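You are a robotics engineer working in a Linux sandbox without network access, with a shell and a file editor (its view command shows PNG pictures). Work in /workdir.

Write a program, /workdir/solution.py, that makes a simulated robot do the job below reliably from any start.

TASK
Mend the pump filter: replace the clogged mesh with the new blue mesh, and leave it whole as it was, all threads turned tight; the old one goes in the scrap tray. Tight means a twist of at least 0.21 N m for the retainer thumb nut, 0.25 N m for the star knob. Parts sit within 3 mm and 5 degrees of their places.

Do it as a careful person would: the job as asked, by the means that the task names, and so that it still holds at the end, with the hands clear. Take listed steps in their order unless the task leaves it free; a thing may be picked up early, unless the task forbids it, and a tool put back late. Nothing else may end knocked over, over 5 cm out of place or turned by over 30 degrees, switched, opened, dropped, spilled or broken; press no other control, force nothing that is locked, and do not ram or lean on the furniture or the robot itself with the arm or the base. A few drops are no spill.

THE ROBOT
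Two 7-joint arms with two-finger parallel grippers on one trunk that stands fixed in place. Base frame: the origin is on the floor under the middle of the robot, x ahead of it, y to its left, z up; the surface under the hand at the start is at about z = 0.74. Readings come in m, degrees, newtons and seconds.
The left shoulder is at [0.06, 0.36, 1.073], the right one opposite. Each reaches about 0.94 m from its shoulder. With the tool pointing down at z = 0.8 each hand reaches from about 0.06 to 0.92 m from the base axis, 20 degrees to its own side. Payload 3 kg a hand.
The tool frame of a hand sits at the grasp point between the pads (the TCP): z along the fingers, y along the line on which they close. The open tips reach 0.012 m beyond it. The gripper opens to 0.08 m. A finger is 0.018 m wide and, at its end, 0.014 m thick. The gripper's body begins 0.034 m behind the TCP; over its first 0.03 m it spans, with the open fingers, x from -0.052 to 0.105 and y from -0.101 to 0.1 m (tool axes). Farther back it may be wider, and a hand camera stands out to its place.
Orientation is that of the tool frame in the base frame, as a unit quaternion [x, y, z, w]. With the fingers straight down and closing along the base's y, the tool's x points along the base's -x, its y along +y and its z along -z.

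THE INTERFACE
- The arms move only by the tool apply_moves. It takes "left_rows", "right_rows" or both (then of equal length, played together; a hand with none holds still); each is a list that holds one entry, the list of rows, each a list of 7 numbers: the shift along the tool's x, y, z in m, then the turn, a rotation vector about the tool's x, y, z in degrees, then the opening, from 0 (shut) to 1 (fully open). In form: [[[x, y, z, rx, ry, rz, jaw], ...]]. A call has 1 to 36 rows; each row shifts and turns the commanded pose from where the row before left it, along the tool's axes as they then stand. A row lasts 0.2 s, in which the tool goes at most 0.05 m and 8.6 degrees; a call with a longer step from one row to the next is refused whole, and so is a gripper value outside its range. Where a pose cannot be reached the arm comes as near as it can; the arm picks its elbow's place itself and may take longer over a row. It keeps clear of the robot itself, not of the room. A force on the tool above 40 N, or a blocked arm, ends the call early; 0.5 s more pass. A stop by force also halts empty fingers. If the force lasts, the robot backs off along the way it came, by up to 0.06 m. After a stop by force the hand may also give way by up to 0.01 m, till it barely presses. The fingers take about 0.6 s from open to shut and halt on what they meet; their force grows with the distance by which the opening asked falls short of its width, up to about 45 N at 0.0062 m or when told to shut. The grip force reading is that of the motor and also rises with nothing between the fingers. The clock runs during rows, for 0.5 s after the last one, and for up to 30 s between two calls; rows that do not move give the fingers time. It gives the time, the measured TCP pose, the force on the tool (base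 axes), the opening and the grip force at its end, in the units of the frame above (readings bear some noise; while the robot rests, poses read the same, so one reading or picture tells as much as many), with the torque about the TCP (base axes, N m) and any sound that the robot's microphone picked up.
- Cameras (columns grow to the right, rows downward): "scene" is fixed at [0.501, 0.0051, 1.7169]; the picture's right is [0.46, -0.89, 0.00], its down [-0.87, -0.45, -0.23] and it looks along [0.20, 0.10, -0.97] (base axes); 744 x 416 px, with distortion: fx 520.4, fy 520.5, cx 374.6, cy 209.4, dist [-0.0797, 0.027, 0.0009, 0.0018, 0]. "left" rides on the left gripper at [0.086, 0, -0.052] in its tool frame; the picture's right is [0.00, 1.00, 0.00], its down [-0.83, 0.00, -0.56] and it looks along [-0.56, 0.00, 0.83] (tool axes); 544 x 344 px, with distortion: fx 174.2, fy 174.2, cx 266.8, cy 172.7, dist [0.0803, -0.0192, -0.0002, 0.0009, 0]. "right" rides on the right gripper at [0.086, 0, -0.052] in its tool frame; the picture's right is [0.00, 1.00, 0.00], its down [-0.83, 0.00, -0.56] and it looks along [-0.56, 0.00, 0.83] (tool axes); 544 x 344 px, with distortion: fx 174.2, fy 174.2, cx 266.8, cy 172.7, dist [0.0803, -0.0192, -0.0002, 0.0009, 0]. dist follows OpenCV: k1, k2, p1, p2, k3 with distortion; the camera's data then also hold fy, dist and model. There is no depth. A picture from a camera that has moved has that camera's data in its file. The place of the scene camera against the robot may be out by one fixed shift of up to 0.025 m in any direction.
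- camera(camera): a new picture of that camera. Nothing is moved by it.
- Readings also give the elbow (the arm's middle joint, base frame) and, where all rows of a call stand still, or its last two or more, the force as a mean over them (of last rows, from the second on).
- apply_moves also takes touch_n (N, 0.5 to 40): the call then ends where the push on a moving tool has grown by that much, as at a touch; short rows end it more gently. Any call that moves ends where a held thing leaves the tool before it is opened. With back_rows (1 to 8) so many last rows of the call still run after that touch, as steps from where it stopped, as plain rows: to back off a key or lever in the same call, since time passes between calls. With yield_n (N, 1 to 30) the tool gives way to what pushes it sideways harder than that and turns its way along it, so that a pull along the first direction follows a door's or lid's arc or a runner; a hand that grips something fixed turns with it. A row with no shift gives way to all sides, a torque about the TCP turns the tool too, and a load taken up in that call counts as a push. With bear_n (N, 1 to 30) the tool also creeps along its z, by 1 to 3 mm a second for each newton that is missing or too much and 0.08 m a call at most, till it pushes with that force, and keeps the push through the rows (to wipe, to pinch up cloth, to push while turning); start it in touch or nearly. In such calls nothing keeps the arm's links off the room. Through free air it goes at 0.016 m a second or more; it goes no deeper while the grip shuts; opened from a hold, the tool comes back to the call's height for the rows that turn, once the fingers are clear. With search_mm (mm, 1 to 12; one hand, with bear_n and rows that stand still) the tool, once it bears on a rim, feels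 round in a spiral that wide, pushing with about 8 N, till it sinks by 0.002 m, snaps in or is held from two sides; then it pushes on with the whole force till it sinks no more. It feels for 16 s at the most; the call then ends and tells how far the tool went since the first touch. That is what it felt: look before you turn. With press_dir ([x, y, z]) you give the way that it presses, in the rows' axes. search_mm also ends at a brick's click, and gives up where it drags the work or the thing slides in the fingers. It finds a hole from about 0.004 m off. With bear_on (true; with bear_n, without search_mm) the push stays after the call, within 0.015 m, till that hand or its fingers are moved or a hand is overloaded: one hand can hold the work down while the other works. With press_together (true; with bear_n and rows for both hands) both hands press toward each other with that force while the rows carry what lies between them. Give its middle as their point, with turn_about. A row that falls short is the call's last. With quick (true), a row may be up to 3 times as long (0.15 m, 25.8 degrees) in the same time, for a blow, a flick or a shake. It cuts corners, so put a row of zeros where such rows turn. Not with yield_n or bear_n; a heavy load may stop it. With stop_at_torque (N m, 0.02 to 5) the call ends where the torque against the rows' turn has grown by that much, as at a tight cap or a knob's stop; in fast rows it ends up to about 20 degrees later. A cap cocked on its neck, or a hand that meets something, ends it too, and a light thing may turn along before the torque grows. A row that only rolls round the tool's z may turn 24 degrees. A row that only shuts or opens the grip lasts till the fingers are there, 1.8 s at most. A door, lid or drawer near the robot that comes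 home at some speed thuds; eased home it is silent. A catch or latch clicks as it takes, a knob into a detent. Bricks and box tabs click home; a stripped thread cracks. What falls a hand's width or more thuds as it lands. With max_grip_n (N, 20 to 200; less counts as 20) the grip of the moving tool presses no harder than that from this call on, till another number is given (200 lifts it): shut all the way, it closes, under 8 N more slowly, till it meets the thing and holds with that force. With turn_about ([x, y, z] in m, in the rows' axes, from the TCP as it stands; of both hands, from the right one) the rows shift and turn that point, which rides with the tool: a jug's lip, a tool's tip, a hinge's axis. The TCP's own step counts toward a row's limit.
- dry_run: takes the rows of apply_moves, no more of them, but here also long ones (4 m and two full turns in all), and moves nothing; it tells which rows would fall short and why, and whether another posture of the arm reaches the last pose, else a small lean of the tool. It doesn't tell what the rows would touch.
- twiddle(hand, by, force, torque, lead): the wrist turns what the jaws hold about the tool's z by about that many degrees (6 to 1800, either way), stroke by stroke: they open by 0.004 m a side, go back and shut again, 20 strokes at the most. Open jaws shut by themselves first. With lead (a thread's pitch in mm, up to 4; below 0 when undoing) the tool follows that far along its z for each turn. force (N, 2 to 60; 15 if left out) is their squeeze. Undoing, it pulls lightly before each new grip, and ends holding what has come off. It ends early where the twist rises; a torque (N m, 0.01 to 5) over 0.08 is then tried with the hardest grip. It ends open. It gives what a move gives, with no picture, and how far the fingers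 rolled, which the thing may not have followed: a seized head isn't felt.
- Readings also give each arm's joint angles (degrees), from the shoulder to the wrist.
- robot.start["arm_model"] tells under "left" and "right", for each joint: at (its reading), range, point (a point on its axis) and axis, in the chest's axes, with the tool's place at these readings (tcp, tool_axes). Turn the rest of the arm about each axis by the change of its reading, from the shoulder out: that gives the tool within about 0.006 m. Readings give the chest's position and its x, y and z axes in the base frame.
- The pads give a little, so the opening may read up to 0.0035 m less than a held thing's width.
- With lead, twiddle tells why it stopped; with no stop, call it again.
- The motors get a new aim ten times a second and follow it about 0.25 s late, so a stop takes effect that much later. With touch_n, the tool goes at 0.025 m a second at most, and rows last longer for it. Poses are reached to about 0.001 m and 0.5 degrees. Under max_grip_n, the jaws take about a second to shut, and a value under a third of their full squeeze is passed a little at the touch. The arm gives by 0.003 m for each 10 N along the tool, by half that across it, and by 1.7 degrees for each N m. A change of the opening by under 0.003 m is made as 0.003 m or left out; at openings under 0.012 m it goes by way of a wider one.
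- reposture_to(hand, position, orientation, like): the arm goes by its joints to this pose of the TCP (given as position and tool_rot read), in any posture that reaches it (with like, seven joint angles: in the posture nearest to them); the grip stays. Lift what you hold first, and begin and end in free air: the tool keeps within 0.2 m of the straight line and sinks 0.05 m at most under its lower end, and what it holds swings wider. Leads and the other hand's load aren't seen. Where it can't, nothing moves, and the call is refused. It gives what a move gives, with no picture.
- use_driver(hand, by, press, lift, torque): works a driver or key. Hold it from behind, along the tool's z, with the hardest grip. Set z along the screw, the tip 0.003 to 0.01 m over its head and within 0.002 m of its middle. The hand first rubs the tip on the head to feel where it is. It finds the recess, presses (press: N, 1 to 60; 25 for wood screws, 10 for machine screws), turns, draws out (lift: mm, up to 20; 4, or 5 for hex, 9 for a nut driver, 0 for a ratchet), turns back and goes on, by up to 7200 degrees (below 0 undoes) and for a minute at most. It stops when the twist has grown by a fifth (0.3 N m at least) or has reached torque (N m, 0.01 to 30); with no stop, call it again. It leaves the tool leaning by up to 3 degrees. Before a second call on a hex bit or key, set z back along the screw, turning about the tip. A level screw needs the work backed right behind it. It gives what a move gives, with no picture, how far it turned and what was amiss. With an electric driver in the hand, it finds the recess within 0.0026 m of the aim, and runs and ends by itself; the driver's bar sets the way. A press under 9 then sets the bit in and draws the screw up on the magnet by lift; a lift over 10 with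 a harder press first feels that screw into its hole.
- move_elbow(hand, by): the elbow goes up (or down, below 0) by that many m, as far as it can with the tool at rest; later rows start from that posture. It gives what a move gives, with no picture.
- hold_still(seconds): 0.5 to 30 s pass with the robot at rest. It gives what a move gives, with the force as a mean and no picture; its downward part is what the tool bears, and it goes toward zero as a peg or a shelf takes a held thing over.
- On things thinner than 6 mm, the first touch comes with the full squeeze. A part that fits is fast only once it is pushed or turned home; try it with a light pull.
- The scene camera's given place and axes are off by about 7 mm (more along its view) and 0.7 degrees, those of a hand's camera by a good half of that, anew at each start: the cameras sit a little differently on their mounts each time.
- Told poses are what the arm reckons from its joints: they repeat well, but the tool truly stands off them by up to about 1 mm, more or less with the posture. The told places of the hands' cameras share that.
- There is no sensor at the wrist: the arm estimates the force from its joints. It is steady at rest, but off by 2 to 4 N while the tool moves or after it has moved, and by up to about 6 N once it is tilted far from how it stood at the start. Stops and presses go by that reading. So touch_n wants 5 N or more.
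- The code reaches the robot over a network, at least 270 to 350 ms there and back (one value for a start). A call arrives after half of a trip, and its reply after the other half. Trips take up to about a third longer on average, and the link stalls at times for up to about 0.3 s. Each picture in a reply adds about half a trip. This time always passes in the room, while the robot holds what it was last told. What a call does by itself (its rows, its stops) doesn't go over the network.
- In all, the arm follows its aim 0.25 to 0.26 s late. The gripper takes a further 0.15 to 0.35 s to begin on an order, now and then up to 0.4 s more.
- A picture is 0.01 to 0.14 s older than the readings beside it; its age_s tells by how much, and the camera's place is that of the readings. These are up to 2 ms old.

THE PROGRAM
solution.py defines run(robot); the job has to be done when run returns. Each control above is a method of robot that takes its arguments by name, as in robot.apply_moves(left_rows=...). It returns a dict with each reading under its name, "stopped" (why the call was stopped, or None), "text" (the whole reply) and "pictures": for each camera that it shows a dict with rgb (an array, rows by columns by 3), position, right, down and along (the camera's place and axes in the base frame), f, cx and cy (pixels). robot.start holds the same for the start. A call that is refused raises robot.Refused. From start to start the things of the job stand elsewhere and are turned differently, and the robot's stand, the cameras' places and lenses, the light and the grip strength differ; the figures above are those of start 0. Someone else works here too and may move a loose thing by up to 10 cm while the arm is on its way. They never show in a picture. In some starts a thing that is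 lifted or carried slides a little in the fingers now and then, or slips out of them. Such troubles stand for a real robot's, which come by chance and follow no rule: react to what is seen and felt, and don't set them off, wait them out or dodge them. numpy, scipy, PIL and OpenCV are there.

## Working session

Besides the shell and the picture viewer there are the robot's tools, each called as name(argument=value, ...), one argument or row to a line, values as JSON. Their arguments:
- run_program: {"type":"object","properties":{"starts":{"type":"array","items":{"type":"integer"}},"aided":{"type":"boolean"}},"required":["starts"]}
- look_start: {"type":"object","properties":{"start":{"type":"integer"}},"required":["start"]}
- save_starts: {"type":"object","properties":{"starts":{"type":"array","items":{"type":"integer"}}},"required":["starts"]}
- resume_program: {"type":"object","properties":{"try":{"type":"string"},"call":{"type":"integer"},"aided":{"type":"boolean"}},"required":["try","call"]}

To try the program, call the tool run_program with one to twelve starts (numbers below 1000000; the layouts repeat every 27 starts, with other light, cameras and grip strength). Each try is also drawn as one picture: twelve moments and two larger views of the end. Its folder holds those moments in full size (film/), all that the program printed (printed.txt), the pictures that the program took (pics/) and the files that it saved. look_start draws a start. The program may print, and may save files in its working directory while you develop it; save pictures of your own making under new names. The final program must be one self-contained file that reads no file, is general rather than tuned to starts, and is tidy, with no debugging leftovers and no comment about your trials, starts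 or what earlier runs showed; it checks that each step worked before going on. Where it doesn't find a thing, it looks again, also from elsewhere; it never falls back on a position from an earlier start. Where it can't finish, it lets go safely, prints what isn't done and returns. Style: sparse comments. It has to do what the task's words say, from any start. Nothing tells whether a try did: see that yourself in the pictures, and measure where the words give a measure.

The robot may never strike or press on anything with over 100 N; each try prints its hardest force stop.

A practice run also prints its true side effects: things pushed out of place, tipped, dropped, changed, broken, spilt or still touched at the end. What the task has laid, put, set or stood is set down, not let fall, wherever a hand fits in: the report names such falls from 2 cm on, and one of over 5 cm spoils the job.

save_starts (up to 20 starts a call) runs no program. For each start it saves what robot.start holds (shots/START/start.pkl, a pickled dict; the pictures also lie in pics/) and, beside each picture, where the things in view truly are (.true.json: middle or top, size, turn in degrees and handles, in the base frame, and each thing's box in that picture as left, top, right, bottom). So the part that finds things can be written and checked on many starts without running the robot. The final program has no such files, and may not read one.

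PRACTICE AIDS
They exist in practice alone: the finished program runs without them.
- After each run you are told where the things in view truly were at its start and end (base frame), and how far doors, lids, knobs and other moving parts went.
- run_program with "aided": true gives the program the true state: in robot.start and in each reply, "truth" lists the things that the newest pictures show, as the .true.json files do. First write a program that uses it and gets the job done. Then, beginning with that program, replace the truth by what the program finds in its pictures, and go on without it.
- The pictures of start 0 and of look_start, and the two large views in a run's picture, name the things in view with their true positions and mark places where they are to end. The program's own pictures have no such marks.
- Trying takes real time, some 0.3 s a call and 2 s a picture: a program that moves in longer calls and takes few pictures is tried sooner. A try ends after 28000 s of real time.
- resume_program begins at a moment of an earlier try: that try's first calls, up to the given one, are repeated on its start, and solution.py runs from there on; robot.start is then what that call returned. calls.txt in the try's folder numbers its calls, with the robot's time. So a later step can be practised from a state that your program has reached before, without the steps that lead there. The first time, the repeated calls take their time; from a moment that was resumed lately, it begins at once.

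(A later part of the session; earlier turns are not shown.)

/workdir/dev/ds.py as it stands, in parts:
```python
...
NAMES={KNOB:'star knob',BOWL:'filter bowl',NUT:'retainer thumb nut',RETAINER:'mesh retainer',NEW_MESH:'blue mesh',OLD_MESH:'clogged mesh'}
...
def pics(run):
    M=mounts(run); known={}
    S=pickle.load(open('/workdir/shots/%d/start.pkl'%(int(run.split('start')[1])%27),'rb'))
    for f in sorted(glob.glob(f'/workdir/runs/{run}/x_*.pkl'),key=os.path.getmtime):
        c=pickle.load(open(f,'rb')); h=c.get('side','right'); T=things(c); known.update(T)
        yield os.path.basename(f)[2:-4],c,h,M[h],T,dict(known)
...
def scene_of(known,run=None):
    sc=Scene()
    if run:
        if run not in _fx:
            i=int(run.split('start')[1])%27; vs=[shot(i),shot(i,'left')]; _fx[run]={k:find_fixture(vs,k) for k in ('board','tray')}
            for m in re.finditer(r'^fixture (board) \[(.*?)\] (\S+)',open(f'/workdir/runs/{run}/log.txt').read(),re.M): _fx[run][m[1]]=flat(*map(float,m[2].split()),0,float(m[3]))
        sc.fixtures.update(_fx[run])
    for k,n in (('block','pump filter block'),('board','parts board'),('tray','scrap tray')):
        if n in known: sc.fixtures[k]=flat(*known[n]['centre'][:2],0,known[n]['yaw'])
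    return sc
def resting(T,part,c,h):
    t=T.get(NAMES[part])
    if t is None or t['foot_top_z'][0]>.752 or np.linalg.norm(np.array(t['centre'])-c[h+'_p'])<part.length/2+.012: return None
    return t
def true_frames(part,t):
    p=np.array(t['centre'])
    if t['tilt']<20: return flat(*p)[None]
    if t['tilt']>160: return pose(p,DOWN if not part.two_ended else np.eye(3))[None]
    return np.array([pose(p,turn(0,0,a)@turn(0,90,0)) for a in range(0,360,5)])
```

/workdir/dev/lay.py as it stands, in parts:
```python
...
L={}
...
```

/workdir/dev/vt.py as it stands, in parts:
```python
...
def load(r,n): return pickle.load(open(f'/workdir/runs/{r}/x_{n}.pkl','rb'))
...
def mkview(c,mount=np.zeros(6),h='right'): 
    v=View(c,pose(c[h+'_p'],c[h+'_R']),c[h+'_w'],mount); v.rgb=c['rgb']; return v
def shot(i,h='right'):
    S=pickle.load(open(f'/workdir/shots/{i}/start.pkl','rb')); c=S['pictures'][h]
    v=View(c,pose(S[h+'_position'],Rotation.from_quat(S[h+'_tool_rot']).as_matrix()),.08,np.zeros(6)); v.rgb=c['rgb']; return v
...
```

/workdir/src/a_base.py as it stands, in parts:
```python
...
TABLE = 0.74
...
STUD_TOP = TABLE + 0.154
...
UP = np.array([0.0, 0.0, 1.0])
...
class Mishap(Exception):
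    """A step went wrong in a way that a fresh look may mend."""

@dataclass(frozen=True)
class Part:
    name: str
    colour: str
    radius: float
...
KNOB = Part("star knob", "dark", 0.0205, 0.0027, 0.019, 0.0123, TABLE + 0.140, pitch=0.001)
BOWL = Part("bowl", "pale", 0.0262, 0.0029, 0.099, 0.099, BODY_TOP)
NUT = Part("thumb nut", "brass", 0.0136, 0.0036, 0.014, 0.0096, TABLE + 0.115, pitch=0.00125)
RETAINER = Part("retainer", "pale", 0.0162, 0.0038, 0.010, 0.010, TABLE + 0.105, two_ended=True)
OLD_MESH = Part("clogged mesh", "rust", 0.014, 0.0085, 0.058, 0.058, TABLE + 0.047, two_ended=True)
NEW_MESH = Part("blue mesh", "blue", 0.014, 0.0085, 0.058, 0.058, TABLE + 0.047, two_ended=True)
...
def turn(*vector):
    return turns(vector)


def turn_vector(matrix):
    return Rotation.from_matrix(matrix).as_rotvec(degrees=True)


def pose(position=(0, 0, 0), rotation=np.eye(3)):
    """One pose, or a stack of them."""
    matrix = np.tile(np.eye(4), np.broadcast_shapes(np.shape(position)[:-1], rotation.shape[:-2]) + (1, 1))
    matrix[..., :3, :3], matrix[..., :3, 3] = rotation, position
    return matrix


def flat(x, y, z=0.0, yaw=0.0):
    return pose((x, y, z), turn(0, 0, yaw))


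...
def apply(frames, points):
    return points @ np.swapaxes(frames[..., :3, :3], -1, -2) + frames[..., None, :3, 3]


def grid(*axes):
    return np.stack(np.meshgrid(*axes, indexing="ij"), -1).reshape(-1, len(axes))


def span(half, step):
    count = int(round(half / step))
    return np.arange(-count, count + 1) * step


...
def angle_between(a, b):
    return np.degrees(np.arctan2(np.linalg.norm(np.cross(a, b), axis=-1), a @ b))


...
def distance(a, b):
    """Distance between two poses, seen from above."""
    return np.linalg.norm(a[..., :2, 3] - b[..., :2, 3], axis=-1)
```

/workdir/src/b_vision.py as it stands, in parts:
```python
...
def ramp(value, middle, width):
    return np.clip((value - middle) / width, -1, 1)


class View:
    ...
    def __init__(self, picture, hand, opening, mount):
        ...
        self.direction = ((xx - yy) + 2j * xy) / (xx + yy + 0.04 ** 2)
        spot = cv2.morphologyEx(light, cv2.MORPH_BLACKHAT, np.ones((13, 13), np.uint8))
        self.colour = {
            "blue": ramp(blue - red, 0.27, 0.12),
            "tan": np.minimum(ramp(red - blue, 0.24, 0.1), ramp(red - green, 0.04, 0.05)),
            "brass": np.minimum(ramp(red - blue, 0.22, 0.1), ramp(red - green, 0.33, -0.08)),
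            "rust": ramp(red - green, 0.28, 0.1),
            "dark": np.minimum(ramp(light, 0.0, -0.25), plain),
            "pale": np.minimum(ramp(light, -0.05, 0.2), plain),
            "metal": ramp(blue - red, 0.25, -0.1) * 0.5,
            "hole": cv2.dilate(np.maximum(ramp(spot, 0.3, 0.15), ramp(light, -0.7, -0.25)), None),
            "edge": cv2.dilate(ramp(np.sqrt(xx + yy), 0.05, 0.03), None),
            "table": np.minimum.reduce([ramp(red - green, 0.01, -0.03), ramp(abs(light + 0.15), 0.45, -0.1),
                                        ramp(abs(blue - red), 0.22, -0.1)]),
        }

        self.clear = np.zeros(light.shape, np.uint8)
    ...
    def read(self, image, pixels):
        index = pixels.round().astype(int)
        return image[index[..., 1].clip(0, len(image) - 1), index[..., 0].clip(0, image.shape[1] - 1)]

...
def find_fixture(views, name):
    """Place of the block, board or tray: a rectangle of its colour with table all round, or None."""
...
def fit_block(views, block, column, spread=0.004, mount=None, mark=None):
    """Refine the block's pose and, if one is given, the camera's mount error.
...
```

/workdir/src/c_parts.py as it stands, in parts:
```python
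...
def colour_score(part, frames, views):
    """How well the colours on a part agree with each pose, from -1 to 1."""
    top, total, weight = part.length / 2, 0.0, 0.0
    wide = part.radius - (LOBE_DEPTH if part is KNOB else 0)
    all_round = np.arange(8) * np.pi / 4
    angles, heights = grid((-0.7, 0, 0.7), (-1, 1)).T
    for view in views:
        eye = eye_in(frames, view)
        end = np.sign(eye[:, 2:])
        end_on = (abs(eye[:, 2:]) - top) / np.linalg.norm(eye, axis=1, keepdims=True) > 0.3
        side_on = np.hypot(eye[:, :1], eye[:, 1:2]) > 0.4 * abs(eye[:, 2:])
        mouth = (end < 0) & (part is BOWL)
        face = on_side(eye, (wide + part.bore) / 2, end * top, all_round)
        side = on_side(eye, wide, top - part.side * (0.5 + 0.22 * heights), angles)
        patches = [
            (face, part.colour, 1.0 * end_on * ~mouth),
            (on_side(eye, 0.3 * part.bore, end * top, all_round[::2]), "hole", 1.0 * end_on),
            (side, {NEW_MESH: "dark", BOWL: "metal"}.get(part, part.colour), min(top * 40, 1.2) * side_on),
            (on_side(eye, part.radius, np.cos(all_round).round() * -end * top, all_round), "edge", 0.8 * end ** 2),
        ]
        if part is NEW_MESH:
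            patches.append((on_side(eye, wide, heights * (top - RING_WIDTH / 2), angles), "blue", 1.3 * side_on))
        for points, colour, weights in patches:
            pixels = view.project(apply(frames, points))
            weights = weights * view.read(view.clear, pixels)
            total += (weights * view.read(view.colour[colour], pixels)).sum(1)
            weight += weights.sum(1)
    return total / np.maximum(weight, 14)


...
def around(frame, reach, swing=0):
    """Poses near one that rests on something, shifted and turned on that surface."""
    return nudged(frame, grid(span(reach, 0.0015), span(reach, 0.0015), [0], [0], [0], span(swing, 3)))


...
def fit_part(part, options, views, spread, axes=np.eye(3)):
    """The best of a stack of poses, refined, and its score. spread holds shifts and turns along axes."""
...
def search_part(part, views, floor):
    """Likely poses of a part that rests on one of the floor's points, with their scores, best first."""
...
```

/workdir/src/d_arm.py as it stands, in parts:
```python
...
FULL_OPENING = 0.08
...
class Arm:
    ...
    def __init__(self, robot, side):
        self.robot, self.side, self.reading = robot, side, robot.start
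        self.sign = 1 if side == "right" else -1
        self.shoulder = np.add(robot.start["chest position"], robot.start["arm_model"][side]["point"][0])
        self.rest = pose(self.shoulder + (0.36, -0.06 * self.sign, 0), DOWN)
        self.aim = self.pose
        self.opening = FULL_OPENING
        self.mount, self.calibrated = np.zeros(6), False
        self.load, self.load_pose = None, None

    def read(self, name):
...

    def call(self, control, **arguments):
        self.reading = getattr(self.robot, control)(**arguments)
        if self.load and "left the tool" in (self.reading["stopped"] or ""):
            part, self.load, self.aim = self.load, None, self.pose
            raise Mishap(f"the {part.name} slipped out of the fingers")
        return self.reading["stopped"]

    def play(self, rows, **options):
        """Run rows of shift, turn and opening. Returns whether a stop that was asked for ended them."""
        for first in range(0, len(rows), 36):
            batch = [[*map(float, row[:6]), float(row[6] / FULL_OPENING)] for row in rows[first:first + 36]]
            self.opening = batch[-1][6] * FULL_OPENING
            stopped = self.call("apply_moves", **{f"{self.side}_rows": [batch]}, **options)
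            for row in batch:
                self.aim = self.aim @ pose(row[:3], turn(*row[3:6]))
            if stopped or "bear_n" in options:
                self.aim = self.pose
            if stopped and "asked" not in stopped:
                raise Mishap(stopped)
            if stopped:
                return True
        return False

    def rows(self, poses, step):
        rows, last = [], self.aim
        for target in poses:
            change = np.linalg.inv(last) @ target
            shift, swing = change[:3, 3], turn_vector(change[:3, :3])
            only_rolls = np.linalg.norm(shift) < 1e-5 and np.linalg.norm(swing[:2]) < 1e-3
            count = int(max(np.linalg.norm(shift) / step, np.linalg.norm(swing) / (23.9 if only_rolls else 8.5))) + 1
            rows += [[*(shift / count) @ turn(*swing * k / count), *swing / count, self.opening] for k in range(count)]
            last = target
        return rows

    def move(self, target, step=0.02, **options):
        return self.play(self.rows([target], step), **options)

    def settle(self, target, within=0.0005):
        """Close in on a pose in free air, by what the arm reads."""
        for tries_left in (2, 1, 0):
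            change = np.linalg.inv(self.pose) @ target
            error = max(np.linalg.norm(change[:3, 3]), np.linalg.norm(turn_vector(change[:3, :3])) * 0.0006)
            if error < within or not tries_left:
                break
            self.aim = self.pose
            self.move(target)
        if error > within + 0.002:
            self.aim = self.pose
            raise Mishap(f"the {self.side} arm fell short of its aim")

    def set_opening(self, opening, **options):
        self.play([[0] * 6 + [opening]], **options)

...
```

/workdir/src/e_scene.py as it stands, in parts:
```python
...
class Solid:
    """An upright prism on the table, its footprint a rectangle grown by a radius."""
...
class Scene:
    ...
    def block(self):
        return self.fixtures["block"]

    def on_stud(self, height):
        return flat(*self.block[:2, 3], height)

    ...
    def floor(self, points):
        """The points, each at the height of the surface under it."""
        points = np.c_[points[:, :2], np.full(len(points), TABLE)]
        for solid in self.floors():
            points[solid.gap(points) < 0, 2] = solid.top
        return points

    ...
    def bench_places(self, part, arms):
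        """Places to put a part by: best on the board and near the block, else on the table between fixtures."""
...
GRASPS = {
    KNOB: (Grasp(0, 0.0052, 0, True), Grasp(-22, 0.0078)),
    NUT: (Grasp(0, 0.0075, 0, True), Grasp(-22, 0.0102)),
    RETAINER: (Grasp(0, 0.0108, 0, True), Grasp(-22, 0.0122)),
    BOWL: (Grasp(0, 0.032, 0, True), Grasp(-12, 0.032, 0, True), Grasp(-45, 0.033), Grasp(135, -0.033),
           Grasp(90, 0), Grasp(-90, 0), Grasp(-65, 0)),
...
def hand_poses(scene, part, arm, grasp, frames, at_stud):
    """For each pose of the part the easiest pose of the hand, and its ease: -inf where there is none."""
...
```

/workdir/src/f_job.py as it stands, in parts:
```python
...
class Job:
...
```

```bash
cd /workdir; python3 - <<'E'
import re
s=open('src/c_parts.py').read()
s=s.replace('''            (face, part.colour, 1.0 * end_on * ~mouth),''','''            (face, "glossy" if part is KNOB else part.colour, 1.0 * end_on * ~mouth),''')
open('src/c_parts.py','w').write(s)
s=open('src/b_vision.py').read()
s=s.replace('''            "pale": np.minimum(ramp(light, -0.05''','''            "glossy": np.minimum(np.maximum(ramp(light, 0.0, -0.25), 0.3), plain),
            "pale": np.minimum(ramp(light, -0.05''')
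open('src/b_vision.py','w').write(s)
E
cat > dev/t13.py <<'E'
# close looks: score at the true place vs best score of the same part at other places near by
from ds import *
R={}
for run in sys.argv[1:]:
  for k,(n,c,h,m,T,known) in enumerate(pics(run)):
    if 'pump filter block' not in known or c[h+'_w']<.03: continue
    v=None
    for part in NAMES:
        t=resting(T,part,c,h)
        if not t: continue
        p=np.array(t['centre']); H=pose(c[h+'_p'],c[h+'_R']); loc=apply(np.linalg.inv(H),p[None])[0]
        if np.hypot(loc[0],loc[1])>.035 or not .04<loc[2]<.17: continue
        v=v or mkview(c,m,h); sc=scene_of(known,run)
        f,s=fit_part(part,np.vstack([around(f,.006) for f in true_frames(part,t)]),[v],(.003,.003,.0003,0,0,3*(20<t['tilt']<160)))
        pts=sc.floor(grid(span(.1,.004),span(.1,.004))+p[:2])
        F=search_part(part,[v],pts)
        def ok(f): return np.linalg.norm(f[:3,3]-p)<.008 and (abs(angle_between(f[:3,2],UP)-t['tilt'])<30 or part.two_ended and abs(180-angle_between(f[:3,2],UP)-t['tilt'])<30)
        near=max([s for g,s in F if not ok(g) and np.linalg.norm(g[:3,3]-p)<.03],default=0); far=max([s for g,s in F if np.linalg.norm(g[:3,3]-p)>=.03],default=0)
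        print('%-12s %s:%s tilt %3d true %.2f found %.2f near %.2f far %.2f'%(part.name,run[2:],n,t['tilt'],s,max([s for g,s in F if ok(g)],default=0),near,far),(f[:3,3]-p)*1000)
E
cd dev; time python3 t13.py 008_start0 008_start2 008_start4 008_start10 006_start4 006_start26 | sort | cut -c1-120
```

```text
blue mesh    6_start26:blue1 tilt  90 true 0.72 found 0.74 near 0.42 far 0.43 [-2.17 -0.24 -0.07]
blue mesh    6_start26:blue2 tilt  90 true 0.69 found 0.71 near 0.00 far 0.48 [-1.72 -0.01 -0.12]
blue mesh    6_start26:blue3 tilt  90 true 0.71 found 0.71 near 0.00 far 0.46 [-1.46  0.28 -0.08]
blue mesh    8_start0:013 tilt   0 true 0.72 found 0.72 near 0.30 far 0.52 [-0.99 -1.85 -0.12]
blue mesh    8_start0:015 tilt   0 true 0.78 found 0.78 near 0.30 far 0.41 [-1.   -1.06 -0.13]
blue mesh    8_start0:190 tilt   0 true 0.74 found 0.74 near 0.27 far 0.37 [-2.41 -1.23 -0.13]
blue mesh    8_start0:192 tilt   0 true 0.79 found 0.79 near 0.00 far 0.51 [-1.83 -0.22 -0.15]
blue mesh    8_start0:207 tilt   0 true 0.76 found 0.76 near 0.33 far 0.36 [-1.4  -1.31 -0.14]
blue mesh    8_start0:209 tilt   0 true 0.82 found 0.82 near 0.00 far 0.42 [-1.84 -0.02 -0.  ]
blue mesh    8_start0:223 tilt   0 true 0.76 found 0.76 near 0.19 far 0.38 [-1.87 -1.7  -0.11]
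blue mesh    8_start0:225 tilt   0 true 0.81 found 0.81 near 0.00 far 0.42 [-2.07 -0.53  0.01]
blue mesh    8_start0:241 tilt   0 true 0.80 found 0.80 near 0.28 far 0.37 [-1.41 -1.63 -0.11]
blue mesh    8_start0:244 tilt   0 true 0.83 found 0.83 near 0.00 far 0.40 [-2.08 -0.04 -0.03]
blue mesh    8_start0:260 tilt   0 true 0.75 found 0.75 near 0.33 far 0.36 [-0.68 -1.63 -0.12]
blue mesh    8_start0:262 tilt   0 true 0.82 found 0.82 near 0.36 far 0.45 [-1.14 -0.13  0.01]
blue mesh    8_start0:276 tilt   0 true 0.77 found 0.77 near 0.17 far 0.39 [-0.93 -1.61 -0.13]
blue mesh    8_start0:278 tilt   0 true 0.83 found 0.83 near 0.00 far 0.44 [-1.32 -0.53 -0.02]
blue mesh    8_start10:013 tilt   0 true 0.85 found 0.85 near 0.37 far 0.27 [-1.65  0.96 -0.14]
blue mesh    8_start10:015 tilt   0 true 0.88 found 0.88 near 0.43 far 0.21 [-1.48  1.   -0.08]
blue mesh    8_start10:194 tilt   0 true 0.87 found 0.87 near 0.45 far 0.36 [-1.69  1.27 -0.03]
blue mesh    8_start10:196 tilt   0 true 0.86 found 0.00 near 0.77 far 0.46 [-1.78  1.09  0.01]
blue mesh    8_start10:208 tilt   0 true 0.87 found 0.87 near 0.31 far 0.40 [-1.53  0.99 -0.03]
blue mesh    8_start10:210 tilt   0 true 0.82 found 0.82 near 0.38 far 0.43 [-1.54  0.99 -0.13]
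blue mesh    8_start2:017 tilt   0 true 0.79 found 0.79 near 0.41 far 0.29 [-0.18  0.37 -0.1 ]
blue mesh    8_start2:019 tilt   0 true 0.81 found 0.81 near 0.35 far 0.51 [-0.62  0.55 -0.1 ]
blue mesh    8_start2:193 tilt   0 true 0.78 found 0.78 near 0.22 far 0.40 [-0.87  0.85 -0.13]
blue mesh    8_start2:196 tilt   0 true 0.79 found 0.79 near 0.00 far 0.48 [-0.5   0.66 -0.04]
blue mesh    8_start4:013 tilt   0 true 0.77 found 0.77 near 0.28 far 0.31 [ 0.12 -0.08 -0.16]
blue mesh    8_start4:015 tilt   0 true 0.76 found 0.76 near 0.20 far 0.34 [-0.41  0.31 -0.18]
blue mesh    8_start4:176 tilt   0 true 0.70 found 0.70 near 0.32 far 0.37 [-1.35  0.01 -0.16]
blue mesh    8_start4:178 tilt   0 true 0.76 found 0.76 near 0.25 far 0.34 [-0.35  0.24 -0.17]
bowl         6_start26:bowl_parked1 tilt   0 true 0.84 found 0.83 near 0.69 far 0.48 [-0.97  0.27  0.09]
bowl         6_start26:bowl_parked2 tilt   0 true 0.85 found 0.84 near 0.69 far 0.53 [-0.95  0.43 -0.02]
bowl         8_start0:088 tilt   0 true 0.71 found 0.69 near 0.66 far 0.44 [-3.14 -0.25 -0.26]
bowl         8_start10:090 tilt   0 true 0.87 found 0.87 near 0.73 far 0.50 [-1.22  1.6   0.03]
bowl         8_start10:313 tilt   0 true 0.83 found 0.83 near 0.67 far 0.41 [-0.69  1.62  0.15]
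bowl         8_start10:315 tilt   0 true 0.77 found 0.76 near 0.61 far 0.38 [-0.85  1.65  0.1 ]
bowl         8_start2:095 tilt   0 true 0.89 found 0.89 near 0.73 far 0.40 [-0.42  0.74 -0.17]
bowl         8_start2:298 tilt   0 true 0.87 found 0.87 near 0.70 far 0.46 [-0.94  1.71 -0.22]
bowl         8_start2:300 tilt   0 true 0.52 found 0.50 near 0.58 far 0.48 [-1.28  0.9  -0.18]
bowl         8_start2:322 tilt   0 true 0.87 found 0.86 near 0.73 far 0.38 [-1.32  0.54 -0.25]
bowl         8_start2:324 tilt   0 true 0.87 found 0.87 near 0.70 far 0.43 [-1.04  1.6  -0.13]
bowl         8_start2:344 tilt   0 true 0.88 found 0.87 near 0.73 far 0.39 [-1.49  0.23 -0.31]
bowl         8_start2:346 tilt   0 true 0.86 found 0.86 near 0.70 far 0.42 [-0.91  1.01 -0.23]
bowl         8_start4:084 tilt   0 true 0.73 found 0.73 near 0.63 far 0.42 [-0.25  0.96  0.08]
clogged mesh 8_start0:187 tilt   0 true 0.86 found 0.86 near 0.49 far 0.44 [-1.64 -2.   -0.12]
clogged mesh 8_start10:192 tilt   0 true 0.79 found 0.79 near 0.66 far 0.58 [-0.97  0.83 -0.11]
clogged mesh 8_start2:191 tilt   0 true 0.96 found 0.96 near 0.43 far 0.32 [-0.93  0.57 -0.05]
clogged mesh 8_start4:173 tilt   0 true 0.87 found 0.87 near 0.53 far 0.43 [ 0.1  -0.24 -0.07]
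retainer     6_start26:ret_again tilt   0 true 0.92 found 0.92 near 0.52 far 0.47 [-1.03  0.58  0.  ]
retainer     6_start26:ret_parked1 tilt   0 true 0.92 found 0.92 near 0.59 far 0.42 [-1.05  0.89  0.01]
retainer     6_start26:ret_parked2 tilt   0 true 0.92 found 0.92 near 0.52 far 0.42 [-0.93  0.33  0.02]
retainer     6_start4:ret_again tilt   0 true 0.92 found 0.92 near 0.50 far 0.30 [-0.59  1.17  0.02]
retainer     6_start4:ret_parked1 tilt   0 true 0.91 found 0.91 near 0.50 far 0.33 [-0.55  0.81  0.01]
retainer     6_start4:ret_parked2 tilt   0 true 0.90 found 0.90 near 0.52 far 0.39 [-0.65  0.88  0.02]
retainer     8_start0:161 tilt   0 true 0.88 found 0.88 near 0.49 far 0.41 [-0.93 -0.47 -0.11]
retainer     8_start10:164 tilt   0 true 0.90 found 0.90 near 0.52 far 0.44 [-1.77  1.27 -0.02]
retainer     8_start10:231 tilt   0 true 0.95 found 0.95 near 0.48 far 0.46 [-1.84  1.52  0.01]
retainer     8_start10:233 tilt   0 true 0.95 found 0.95 near 0.52 far 0.38 [-1.86  1.39 -0.  ]
retainer     8_start2:167 tilt   0 true 0.91 found 0.91 near 0.50 far 0.32 [-1.03  1.39 -0.03]
retainer     8_start2:215 tilt   0 true 0.92 found 0.92 near 0.48 far 0.31 [-0.8   1.58  0.  ]
retainer     8_start2:217 tilt   0 true 0.94 found 0.94 near 0.49 far 0.22 [-1.09  1.46 -0.03]
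retainer     8_start4:149 tilt   0 true 0.95 found 0.95 near 0.49 far 0.38 [-0.68  0.34  0.02]
retainer     8_start4:199 tilt   0 true 0.92 found 0.92 near 0.50 far 0.22 [-1.    0.86  0.  ]
retainer     8_start4:201 tilt   0 true 0.95 found 0.95 near 0.53 far 0.32 [-1.16  0.19 -0.02]
star knob    6_start26:knob_parked1 tilt   0 true 0.81 found 0.82 near 0.60 far 0.54 [-0.92  1.05  0.07]
star knob    6_start26:knob_parked2 tilt   0 true 0.88 found 0.88 near 0.57 far 0.46 [-1.13  1.04 -0.02]
star knob    6_start4:knob_parked1 tilt   0 true 0.83 found 0.81 near 0.51 far 0.49 [-0.26  0.91  0.04]
star knob    6_start4:knob_parked2 tilt   0 true 0.85 found 0.84 near 0.57 far 0.51 [-0.25  0.68 -0.03]
star knob    8_start0:070 tilt   0 true 0.80 found 0.77 near 0.56 far 0.34 [-1.78 -0.72 -0.11]
star knob    8_start10:071 tilt   0 true 0.88 found 0.88 near 0.57 far 0.51 [-1.42  1.61  0.08]
star knob    8_start10:254 tilt   0 true 0.87 found 0.87 near 0.54 far 0.41 [-1.55  1.73  0.09]
star knob    8_start10:336 tilt   0 true 0.92 found 0.92 near 0.53 far 0.43 [-1.41  1.57  0.1 ]
star knob    8_start10:338 tilt   0 true 0.91 found 0.91 near 0.53 far 0.45 [-1.55  1.7   0.13]
star knob    8_start2:077 tilt   0 true 0.88 found 0.88 near 0.58 far 0.45 [-1.52  0.51 -0.09]
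star knob    8_start2:365 tilt   0 true 0.90 found 0.90 near 0.53 far 0.00 [-1.2   0.79 -0.03]
star knob    8_start2:367 tilt   0 true 0.87 found 0.86 near 0.55 far 0.00 [-1.65  0.38 -0.08]
star knob    8_start2:385 tilt   0 true 0.86 found 0.84 near 0.56 far 0.30 [-1.97  0.88 -0.09]
star knob    8_start2:387 tilt   0 true 0.89 found 0.88 near 0.51 far 0.40 [-1.5   1.02 -0.05]
star knob    8_start2:402 tilt   0 true 0.87 found 0.86 near 0.59 far 0.26 [-1.71  0.88 -0.08]
star knob    8_start2:404 tilt   0 true 0.89 found 0.87 near 0.49 far 0.41 [-1.67  1.21 -0.05]
star knob    8_start2:420 tilt   0 true 0.91 found 0.90 near 0.58 far 0.29 [-1.21  0.53 -0.09]
star knob    8_start2:422 tilt   0 true 0.91 found 0.92 near 0.55 far 0.45 [-0.61  0.59 -0.04]
star knob    8_start2:438 tilt   0 true 0.88 found 0.87 near 0.58 far 0.00 [-0.93  1.11 -0.08]
star knob    8_start2:440 tilt   0 true 0.88 found 0.87 near 0.53 far 0.43 [-0.74  1.3  -0.05]
star knob    8_start2:456 tilt   0 true 0.89 found 0.88 near 0.53 far 0.27 [-1.21  0.62 -0.09]
star knob    8_start2:458 tilt   0 true 0.88 found 0.88 near 0.49 far 0.42 [-0.94  0.63 -0.04]
star knob    8_start4:065 tilt   0 true 0.86 found 0.86 near 0.54 far 0.24 [-0.42  0.17 -0.01]
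thumb nut    6_start26:nut_again tilt   0 true 0.91 found 0.91 near 0.72 far 0.00 [-1.73  0.78  0.01]
thumb nut    6_start26:nut_parked1 tilt   0 true 0.91 found 0.91 near 0.68 far 0.62 [-1.62  0.81  0.12]
thumb nut    6_start26:nut_parked2 tilt   0 true 0.88 found 0.88 near 0.79 far 0.62 [-2.04  0.79 -0.01]
thumb nut    6_start4:nut_again tilt   0 true 0.84 found 0.84 near 0.72 far 0.56 [-0.26  0.99 -0.08]
thumb nut    6_start4:nut_parked1 tilt   0 true 0.84 found 0.84 near 0.70 far 0.57 [-0.24  0.79 -0.1 ]
thumb nut    6_start4:nut_parked2 tilt   0 true 0.90 found 0.90 near 0.76 far 0.47 [-0.13  1.06 -0.04]
thumb nut    8_start0:142 tilt   0 true 0.88 found 0.88 near 0.73 far 0.55 [-1.16 -0.28 -0.05]
thumb nut    8_start10:147 tilt   0 true 0.93 found 0.93 near 0.74 far 0.63 [-1.01  0.96  0.02]
thumb nut    8_start10:252 tilt   0 true 0.93 found 0.93 near 0.72 far 0.60 [-0.96  0.89  0.05]
thumb nut    8_start10:259 tilt   0 true 0.93 found 0.93 near 0.76 far 0.56 [-1.27  0.65  0.  ]
thumb nut    8_start10:261 tilt   0 true 0.93 found 0.93 near 0.75 far 0.57 [-0.94  1.09  0.02]
thumb nut    8_start10:265 tilt   0 true 0.93 found 0.93 near 0.76 far 0.58 [-0.89  1.08  0.02]
thumb nut    8_start10:267 tilt   0 true 0.92 found 0.92 near 0.79 far 0.52 [-1.27  0.82 -0.03]
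thumb nut    8_start2:149 tilt   0 true 0.91 found 0.91 near 0.76 far 0.61 [-1.25  0.46 -0.06]
thumb nut    8_start2:238 tilt   0 true 0.93 found 0.93 near 0.75 far 0.39 [-1.36  1.02 -0.02]
thumb nut    8_start2:240 tilt   0 true 0.94 found 0.94 near 0.72 far 0.56 [-0.91  0.57 -0.02]
thumb nut    8_start4:132 tilt   0 true 0.91 found 0.91 near 0.70 far 0.54 [-0.79 -0.13 -0.02]
thumb nut    8_start4:222 tilt   0 true 0.88 found 0.88 near 0.70 far 0.49 [-0.94  0.42 -0.02]
thumb nut    8_start4:224 tilt   0 true 0.79 found 0.79 near 0.75 far 0.50 [-0.98 -0.14 -0.09]
real	1m30.892s
user	1m28.132s
sys	0m2.550s
```

```bash
cd /workdir; cp -r src tmp/src_008; python3 - <<'E'
s=open('src/d_arm.py').read()
a=s.index('    def call(self, control'); b=s.index('    def rows(self, poses, step)')
s=s[:a]+'''    def call(self, control, **arguments):
        """Run a control. Returns why it stopped, or an empty text."""
        self.reading = getattr(self.robot, control)(**arguments)
        stopped = self.reading["stopped"] or ""
        if self.load and "left the tool" in stopped:
            self.aim = self.pose
            raise Slip(f"the {self.load.name} slipped out of the fingers")
        return stopped

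    def play(self, rows, **options):
        """Run rows of shift, turn and opening. Returns whether a stop that was asked for ended them."""
        for first in range(0, len(rows), 36):
            batch = [[*map(float, row[:6]), float(row[6] / FULL_OPENING)] for row in rows[first:first + 36]]
            self.opening = batch[-1][6] * FULL_OPENING
            stopped = self.call("apply_moves", **{f"{self.side}_rows": [batch]}, **options)
            for row in batch:
                self.aim = self.aim @ pose(row[:3], turn(*row[3:6]))
            if "now the measured one" in self.reading["text"] or "bear_n" in options:
                self.aim = self.pose
            elif stopped:  # a touch, on a plumb line
                self.aim[2, 3] = self.pose[2, 3]
            if stopped and "asked" not in stopped and "search_mm" not in options:
                raise Mishap(stopped)
            if stopped:
                return True
        return False

'''+s[b:]
a=s.index('    def settle(self'); b=s.index('    def set_opening')
s=s[:a]+'''    def settle(self, gain=0.0):
        """See that the arm is at its aim. A small error is mostly friction, so only a share of it is believed."""
        target = self.aim
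        for tries_left in (2, 1, 0):
            change = np.linalg.inv(self.aim) @ self.pose
            shift, swing = change[:3, 3], turn_vector(change[:3, :3])
            if np.linalg.norm(shift) < 0.004 and np.linalg.norm(swing) < 2.5:
                self.aim = self.aim @ pose(gain * shift, turn(*gain * swing))
                return
            self.aim = self.pose
            if tries_left:
                self.move(target)
        raise Mishap(f"the {self.side} arm fell short of its aim")

'''+s[b:]
s=s.replace("self.load, self.load_pose = None, None","self.load, self.load_pose = None, None\n        self.haven = None  # a pose in which the load can be set down")
open('src/d_arm.py','w').write(s)

s=open('src/a_base.py').read()
s=s.replace('''

@dataclass(frozen=True)
class Part:''','''

class Slip(Mishap):
    """A part has left the fingers."""


@dataclass(frozen=True)
class Part:''')
open('src/a_base.py','w').write(s)
E
cat > dev/t14.py <<'E'
# on-stud fits: present and absent
from ds import *
ORDER=[KNOB,BOWL,NUT,RETAINER,OLD_MESH,NEW_MESH]
R={}
for run in sys.argv[1:]:
  prev=None
  for k,(n,c,h,m,T,known) in enumerate(pics(run)):
    if 'pump filter block' not in known: continue
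    sc=scene_of(known,run); H=pose(c[h+'_p'],c[h+'_R'])
    if distance(H,sc.block)>.07 or c[h+'_w']<.045 or H[2,3]<.92 or abs(c[h+'_w']-.052)<.002: prev=None; continue
    v=mkview(c,m,h)
    if prev is None: prev=v; continue
    vs=[prev,v]; prev=None
    on=[p for p in ORDER if NAMES[p] in known and np.hypot(*(np.array(known[NAMES[p]]['centre'][:2])-sc.block[:2,3]))<.005]
    sc.fixtures['block']=fit_block(vs,sc.block,.027 if BOWL in on else .021)[0]
    out=[]
    for p in ORDER:
        hs=np.arange(p.seat-.003,STUD_TOP+p.length/2,.001)
        f,s=fit_part(p,np.array([sc.on_stud(x) for x in hs]),vs,(.0005,.0005,.002,0,0,0))
        out.append('%s%5.1f %.2f'%('*' if on and p is on[0] else ' ',(f[2,3]-p.seat)*1000,s))
    print(run[4:],n,' |'.join(out))
E
cd dev; python3 t14.py 008_start0 008_start2 008_start4 008_start10
```

```text
start0 005 * -0.4 0.75 |  99.8 0.39 |  32.0 0.14 |  45.8 0.22 |  18.1 0.05 |  57.5 0.13
start0 009 * -0.6 0.81 |   0.3 0.32 |   7.8 0.25 |  42.2 0.23 |  59.0 0.11 |  59.0 0.19
start0 019 * -0.7 0.75 |  98.4 0.33 |  -1.1 0.21 |  46.5 0.24 |  15.0 0.07 |  58.8 0.16
start0 074    5.3 0.06 |* -0.4 0.57 |  24.5 -0.09 |  36.3 0.23 |  69.8 -0.11 |  15.2 -0.08
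start0 092    2.8 0.09 |  89.0 0.26 |*  0.9 0.70 |  12.5 0.45 |  -4.3 0.33 |  -0.7 0.20
start0 147    1.6 0.17 |  96.1 0.23 |  -1.1 0.07 |*  0.4 0.66 |  13.6 0.21 |   7.2 0.15
start2 005 * -0.3 0.88 |   0.8 0.38 |  32.4 0.11 |  46.6 0.20 |  11.9 0.04 |  58.0 0.09
start2 009 * -0.4 0.87 |   2.2 0.37 |  -0.6 0.23 |  43.6 0.25 |  59.4 0.13 |  59.7 0.20
start2 023 * -0.6 0.81 |   0.4 0.37 |  -3.6 0.19 |  44.1 0.25 |  57.9 0.08 |  57.7 0.17
start2 081    7.0 0.02 |* -0.7 0.70 |  25.4 -0.10 |  36.4 0.24 |  48.8 -0.12 |  10.5 -0.05
start2 099   -4.0 0.17 | 107.0 0.24 |*  0.8 0.82 |  12.3 0.42 |   2.6 0.30 |  17.3 0.16
start2 154   14.4 0.03 |  99.0 0.28 |  -0.5 0.12 |*  0.6 0.75 |   4.0 0.29 |   6.6 0.13
start2 213   -4.4 0.09 |  97.8 0.27 |   1.0 0.12 |  15.1 0.25 |  -0.7 0.36 |* -0.1 0.72
start2 296   -3.5 0.20 | 112.1 0.26 |*  0.8 0.80 |  13.3 0.43 |  17.8 0.19 |   1.8 0.35
start2 363    7.1 0.03 |* -0.1 0.70 |  25.4 -0.11 |  36.5 0.22 |  49.3 -0.14 |  12.7 -0.04
start4 005 * -0.1 0.78 |  18.7 0.40 |  -2.5 0.31 |  47.1 0.30 |  22.5 0.12 |  22.5 0.18
start4 009 * -0.4 0.82 |   0.3 0.43 |  -2.5 0.38 |  42.9 0.23 |  65.5 0.12 |  65.8 0.18
start4 019 * -0.2 0.75 |  -1.7 0.35 |   1.0 0.34 |  44.8 0.23 |  60.3 0.09 |  60.7 0.17
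start4 070    5.9 0.04 |* -0.3 0.62 |  24.8 -0.09 |  36.1 0.22 | 105.2 -0.07 |  16.3 -0.03
start4 088   10.8 0.11 |  97.7 0.27 |* -0.1 0.67 |  11.7 0.37 |  -3.6 0.38 |  -1.5 0.16
start4 136    0.5 0.13 |  94.9 0.31 |   0.4 0.05 |* -0.2 0.71 |   5.3 0.28 |  12.9 0.14
start4 197   -3.1 0.13 | 102.3 0.42 |   2.6 0.11 |  16.6 0.26 |   0.1 0.36 |*  0.0 0.70
start10 005 * -0.2 0.87 |  -0.1 0.43 |   0.9 0.23 |  44.5 0.18 |  96.2 0.08 |  26.5 0.13
start10 009 * -0.4 0.88 |  -0.0 0.50 |  29.3 0.16 |  43.8 0.28 |  59.9 0.13 |  60.2 0.21
start10 019 * -0.2 0.87 |  -0.2 0.41 |  -1.0 0.21 |  43.8 0.19 |  21.9 0.03 |  27.7 0.14
start10 075    2.8 -0.04 |* -0.5 0.66 |   9.9 -0.10 |  35.7 0.20 |  45.6 -0.11 |   0.3 -0.02
start10 094   -4.3 0.12 | 104.4 0.21 |* -0.2 0.82 |  11.1 0.42 |  23.5 0.35 |  -5.9 0.30
start10 151   -3.6 0.06 |  12.3 0.16 |  -2.4 0.14 |* -0.2 0.67 |   3.8 0.26 |   2.5 0.19
start10 229    7.6 0.08 |  53.1 0.21 |  -2.5 0.16 |  -0.9 0.18 |  -0.2 0.45 |* -0.1 0.77
start10 311    9.1 0.09 |  80.8 0.24 |* -0.5 0.82 |  10.7 0.33 |  -1.5 0.27 |  -1.7 0.45
start10 334    1.3 0.08 |* -0.3 0.77 |  24.2 -0.09 |  35.9 0.26 |  48.2 -0.12 |  -1.8 0.00
start10 385 * -0.3 0.85 |  -0.4 0.49 |  -3.7 0.25 |  43.7 0.20 |  56.3 0.10 |  56.1 0.18
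```

```bash
cd /workdir/dev; cat t7.py; cat lay.py | head -40; python3 lay.py 2>/dev/null | head -40
```

```text
# planner on the 27 layouts
from vt import *
import vt
from lay import L
class Rb: pass
vt.VERB=False
for i in map(int,sys.argv[1:]) if sys.argv[1:] else range(27):
    rb=Rb(); rb.start=pickle.load(open(f'/workdir/shots/{i}/start.pkl','rb')); job=Job(rb); sc=job.scene
    vs=[shot(i),shot(i,'left')]
    for n in ('block','board','tray'): sc.fixtures[n]=find_fixture(vs,n)
    b=L[i]['pump filter block']; sc.fixtures['block']=flat(*b['centre'][:2],0,b['yaw'])
    sc.leaflet=Solid(flat(*sc.block[:2,3]+(.29,0)),(.15,.2),0,TABLE+.25)
    m=L[i]['blue mesh']; sc.loose[NEW_MESH]=flat(*m['centre']) if m['tilt']<45 else pose(m['centre'],turn(0,0,80)@turn(0,90,0))
    s='%2d'%i; t0=time.time()
    for part,goal in STEPS:
        for k in range(5):
            f=sc.on_stud(part.seat) if part in sc.stack else sc.loose[part]
            p=plan_move(sc,part,f,goal,job.arms[:1]) or plan_move(sc,part,f,goal,job.arms)
            if p is None: s+=' NONE(%s)'%part.name; break
            arm,g,st,en,place=p; sc.stack.pop(part,None); sc.loose.pop(part,None); fr=en@np.linalg.inv(g.hand)
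            if place=='stud': sc.stack[part]=part.seat
            else: sc.loose[part]=fr
            s+=' %s%s%d'%(part.name.split()[-1][:2],'L' if arm.side=='left' else '',g.lean)
            if place=='bench': s+='(%.2f%s)'%(distance(fr,sc.block),'' if sc.floor(fr[None,:3,3])[0,2]>TABLE else 'T')
            if place==goal: break
    print(s,'%.1fs'%(time.time()-t0))
import pickle, json, numpy as np
L={}
for i in range(27):
    T={}
    for c in ('scene','left','right'):
        for th in json.load(open(f'/workdir/shots/{i}/pics/000_{c}.true.json'))['things']: T[th['name']]=th
    L[i]=T
if __name__=='__main__':
  for i,T in L.items():
    s=pickle.load(open(f'/workdir/shots/{i}/start.pkl','rb'))
    def d(n):
        if n not in T: return '   -   '
        c=np.array(T[n].get('centre',T[n].get('top')))
        return '(%.3f %6.3f y%4d R%.3f L%.3f)'%(c[0],c[1],T[n].get('yaw',0),np.hypot(c[0]-.06,c[1]+.36),np.hypot(c[0]-.06,c[1]-.36))
    lf=T.get('pump filter leaflet',{})
    print('%2d'%i,'blk',d('pump filter block'),'mesh',d('blue mesh')[:13],d('blue mesh')[20:26],'tray',d('scrap'),'brd',d('parts board')[:19],'leaf',lf.get('centre','')[:2],lf.get('yaw',''), s['chest position'][2])
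 0 blk (0.720 -0.054 y-112 R0.727 L0.779) mesh (0.751 -0.234 R0.702 tray (0.616  0.223 y -82 R0.806 L0.573) brd (0.698 -0.339 y -92 leaf   1.073
 1 blk (0.786 -0.056 y -62 R0.787 L0.837) mesh (0.720 -0.316 R0.661 tray (0.753  0.171 y -86 R0.873 L0.718) brd    -    leaf   1.0731
 2 blk (0.816 -0.168 y-110 R0.780 L0.922) mesh (0.841 -0.331 R0.782 tray (0.831  0.159 y-109 R0.929 L0.797) brd    -    leaf   1.0728
 3 blk (0.705 -0.208 y-112 R0.663 L0.859) mesh (0.711 -0.357 R0.651 tray (0.819  0.092 y -66 R0.883 L0.805) brd (0.789 -0.470 y -90 leaf   1.0728
 4 blk (0.737 -0.120 y -63 R0.718 L0.830) mesh (0.803 -0.338 R0.743 tray (0.760  0.114 y-107 R0.845 L0.742) brd (0.780 -0.446 y -87 leaf   1.073
 5 blk (0.720 -0.191 y -45 R0.681 L0.860) mesh (0.588 -0.480 R0.541 tray (0.776  0.089 y-127 R0.845 L0.766) brd    -    leaf   1.0732
 6 blk (0.724 -0.192 y-137 R0.685 L0.863) mesh (0.633 -0.447 R0.580 tray (0.770  0.151 y -81 R0.875 L0.740) brd    -    leaf   1.0733
 7 blk (0.773 -0.020 y -56 R0.790 L0.808) mesh (0.678 -0.266 R0.625 tray (0.695  0.247 y -70 R0.878 L0.645) brd (0.710 -0.357 y -86 leaf   1.0731
 8 blk (0.769  0.009 y -41 R0.799 L0.791) mesh (0.796 -0.231 R0.747 tray (0.840  0.232 y -57 R0.979 L0.790) brd (0.818 -0.305 y -77 leaf   1.0731
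 9 blk (0.768 -0.093 y-109 R0.757 L0.841) mesh (0.690 -0.299 R0.633 tray (0.775  0.147 y-127 R0.877 L0.746) brd (0.690 -0.413 y -89 leaf   1.0728
10 blk (0.791 -0.027 y -49 R0.803 L0.827) mesh (0.695 -0.259 R0.643 tray (0.811  0.275 y-113 R0.983 L0.756) brd (0.827 -0.294 y -98 leaf   1.0731
11 blk (0.784 -0.129 y-126 R0.760 L0.874) mesh (0.725 -0.363 R0.665 tray (0.799  0.208 y-114 R0.932 L0.754) brd    -    leaf   1.0731
12 blk (0.791 -0.092 y -91 R0.779 L0.859) mesh (0.807 -0.336 R0.747 tray (0.845  0.129 y-120 R0.925 L0.818) brd    -    leaf   1.0731
13 blk (0.723 -0.001 y -36 R0.754 L0.755) mesh (0.666 -0.246 R0.617 tray (0.854  0.293 y -88 R1.028 L0.797) brd (0.766 -0.273 y -96 leaf   1.0731
14 blk (0.729 -0.063 y -66 R0.732 L0.792) mesh (0.692 -0.372 R0.632 tray (0.786  0.178 y -84 R0.904 L0.748) brd (0.695 -0.427 y -93 leaf   1.0728
15 blk (0.734 -0.173 y-103 R0.699 L0.859) mesh (0.639 -0.336 R0.579 tray (0.660  0.201 y -72 R0.821 L0.621) brd (0.691 -0.430 y -88 leaf   1.073
16 blk (0.797 -0.074 y-119 R0.791 L0.855) mesh (0.821 -0.363 R0.761 tray (0.913  0.147 y-105 R0.992 L0.879) brd    -    leaf   1.073
17 blk (0.690 -0.078 y -54 R0.690 L0.767) mesh (0.664 -0.235 R0.617 tray (0.647  0.219 y-101 R0.825 L0.604) brd (0.708 -0.363 y -96 leaf   1.0729
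18 blk (0.796 -0.135 y -65 R0.770 L0.887) mesh (0.854 -0.351 R0.794 tray (0.738  0.138 y -57 R0.841 L0.713) brd (0.781 -0.458 y -97 leaf   1.0728
19 blk (0.744 -0.058 y -65 R0.748 L0.802) mesh (0.578 -0.341 R0.518 tray (0.832  0.164 y -76 R0.933 L0.796) brd (0.718 -0.361 y -74 leaf   1.0732
20 blk (0.699  0.014 y-127 R0.740 L0.727) mesh (0.676 -0.247 R0.626 tray (0.733  0.242 y-105 R0.903 L0.683) brd    -    leaf   1.073
21 blk (0.693  0.037 y -40 R0.747 L0.711) mesh (0.559 -0.209 R0.521 tray (0.623  0.242 y -88 R0.824 L0.575) brd (0.733 -0.253 y -93 leaf   1.0728
22 blk (0.762 -0.124 y -85 R0.741 L0.853) mesh (0.674 -0.489 R0.627 tray (0.760  0.161 y -78 R0.873 L0.728) brd    -    leaf   1.0731
23 blk (0.752 -0.089 y-105 R0.743 L0.825) mesh (0.703 -0.294 R0.646 tray (0.689  0.177 y -83 R0.827 L0.655) brd (0.722 -0.347 y -95 leaf   1.0727
24 blk (0.812 -0.150 y -71 R0.781 L0.909) mesh (0.660 -0.398 R0.601 tray (0.861  0.100 y -88 R0.924 L0.842) brd    -    leaf   1.0731
25 blk (0.700 -0.195 y -77 R0.661 L0.847) mesh (0.737 -0.395 R0.678 tray (0.691  0.121 y-103 R0.793 L0.675) brd (0.694 -0.472 y -91 leaf   1.073
26 blk (0.708 -0.144 y -43 R0.683 L0.821) mesh (0.697 -0.296 R0.640 tray (0.694  0.112 y -81 R0.790 L0.681) brd (0.713 -0.457 y -94 leaf   1.073
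```

```bash
cd /workdir/dev; cat > t15.py <<'E'
from vt import *
import vt
from lay import L
class Rb: pass
vt.VERB=False
for i in range(27):
    rb=Rb(); rb.start=pickle.load(open(f'/workdir/shots/{i}/start.pkl','rb')); job=Job(rb); sc=job.scene
    vs=[shot(i),shot(i,'left')]
    for n in ('block','board','tray'): sc.fixtures[n]=find_fixture(vs,n)
    b=L[i]['pump filter block']; sc.fixtures['block']=flat(*b['centre'][:2],0,b['yaw'])
    sc.leaflet=Solid(flat(*sc.block[:2,3]+(.29,0)),(.15,.2),0,TABLE+.25)
    s='%2d'%i
    for part in (KNOB,NUT):
        pl,cf=sc.bench_places(part,job.arms)
        E=[np.max([hand_poses(sc,part,a,g,pl,False)[1] for g in GRASPS[part]],0) for a in job.arms]
        both=(E[0]>-np.inf)&(E[1]>-np.inf)
        s+='  %s n %d R %d L %d both %d'%(part.name,len(pl),(E[0]>-np.inf).sum(),(E[1]>-np.inf).sum(),both.sum())
        if both.any(): k=np.argmax(np.where(both,cf+E[0]+E[1],-np.inf)); s+=' %s'%pl[k][:2,3]
    print(s)
E
python3 t15.py
```

```text
 0  star knob n 129 R 128 L 42 both 41 [0.62 0.04]  thumb nut n 174 R 172 L 57 both 56 [0.61 0.03]
 1  star knob n 162 R 162 L 47 both 47 [ 0.66 -0.12]  thumb nut n 205 R 203 L 61 both 59 [ 0.66 -0.03]
 2  star knob n 129 R 102 L 22 both 14 [ 0.76 -0.04]  thumb nut n 167 R 139 L 27 both 18 [ 0.76 -0.04]
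 3  star knob n 109 R 95 L 12 both 12 [ 0.73 -0.05]  thumb nut n 134 R 116 L 16 both 16 [ 0.73 -0.05]
 4  star knob n 122 R 107 L 1 both 0  thumb nut n 159 R 141 L 2 both 1 [0.74 0.  ]
 5  star knob n 147 R 127 L 12 both 10 [ 0.7  -0.04]  thumb nut n 189 R 165 L 15 both 13 [ 0.7  -0.04]
 6  star knob n 148 R 130 L 37 both 36 [ 0.69 -0.06]  thumb nut n 179 R 155 L 41 both 39 [ 0.71 -0.06]
 7  star knob n 181 R 171 L 79 both 69 [ 0.64 -0.01]  thumb nut n 225 R 213 L 95 both 83 [ 0.66 -0.08]
 8  star knob n 131 R 90 L 16 both 6 [ 0.7  -0.11]  thumb nut n 171 R 116 L 24 both 10 [ 0.71 -0.14]
 9  star knob n 134 R 131 L 32 both 32 [ 0.63 -0.14]  thumb nut n 173 R 168 L 41 both 40 [ 0.63 -0.14]
10  star knob n 132 R 77 L 21 both 0  thumb nut n 165 R 96 L 23 both 0
11  star knob n 149 R 81 L 27 both 11 [0.75 0.01]  thumb nut n 182 R 97 L 31 both 13 [ 0.75 -0.01]
12  star knob n 118 R 114 L 1 both 1 [ 0.69 -0.22]  thumb nut n 159 R 150 L 1 both 1 [ 0.69 -0.22]
13  star knob n 127 R 88 L 35 both 5 [ 0.67 -0.24]  thumb nut n 157 R 112 L 44 both 11 [ 0.65 -0.24]
14  star knob n 139 R 132 L 20 both 17 [ 0.63 -0.16]  thumb nut n 177 R 167 L 27 both 23 [ 0.63 -0.16]
15  star knob n 175 R 175 L 90 both 90 [ 0.63 -0.08]  thumb nut n 205 R 204 L 99 both 99 [ 0.61 -0.12]
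16  star knob n 130 R 95 L 0 both 0  thumb nut n 167 R 122 L 0 both 0
17  star knob n 122 R 117 L 30 both 25 [0.62 0.04]  thumb nut n 165 R 155 L 46 both 37 [ 0.61 -0.26]
18  star knob n 147 R 127 L 24 both 22 [ 0.7  -0.04]  thumb nut n 192 R 171 L 33 both 30 [ 0.7  -0.04]
19  star knob n 119 R 104 L 15 both 14 [ 0.64 -0.16]  thumb nut n 160 R 140 L 24 both 21 [ 0.64 -0.16]
20  star knob n 144 R 139 L 25 both 23 [ 0.64 -0.11]  thumb nut n 183 R 171 L 34 both 27 [ 0.66 -0.11]
21  star knob n 101 R 98 L 25 both 24 [ 0.72 -0.16]  thumb nut n 137 R 133 L 43 both 41 [ 0.72 -0.16]
22  star knob n 138 R 132 L 17 both 13 [0.71 0.  ]  thumb nut n 180 R 173 L 26 both 22 [0.74 0.  ]
23  star knob n 123 R 120 L 38 both 35 [ 0.64 -0.01]  thumb nut n 150 R 147 L 47 both 44 [ 0.62 -0.24]
24  star knob n 113 R 97 L 0 both 0  thumb nut n 151 R 132 L 1 both 1 [ 0.78 -0.02]
25  star knob n 122 R 121 L 26 both 26 [ 0.66 -0.06]  thumb nut n 161 R 158 L 30 both 30 [ 0.64 -0.08]
26  star knob n 119 R 118 L 11 both 10 [ 0.73 -0.01]  thumb nut n 158 R 155 L 16 both 14 [ 0.66 -0.02]
```

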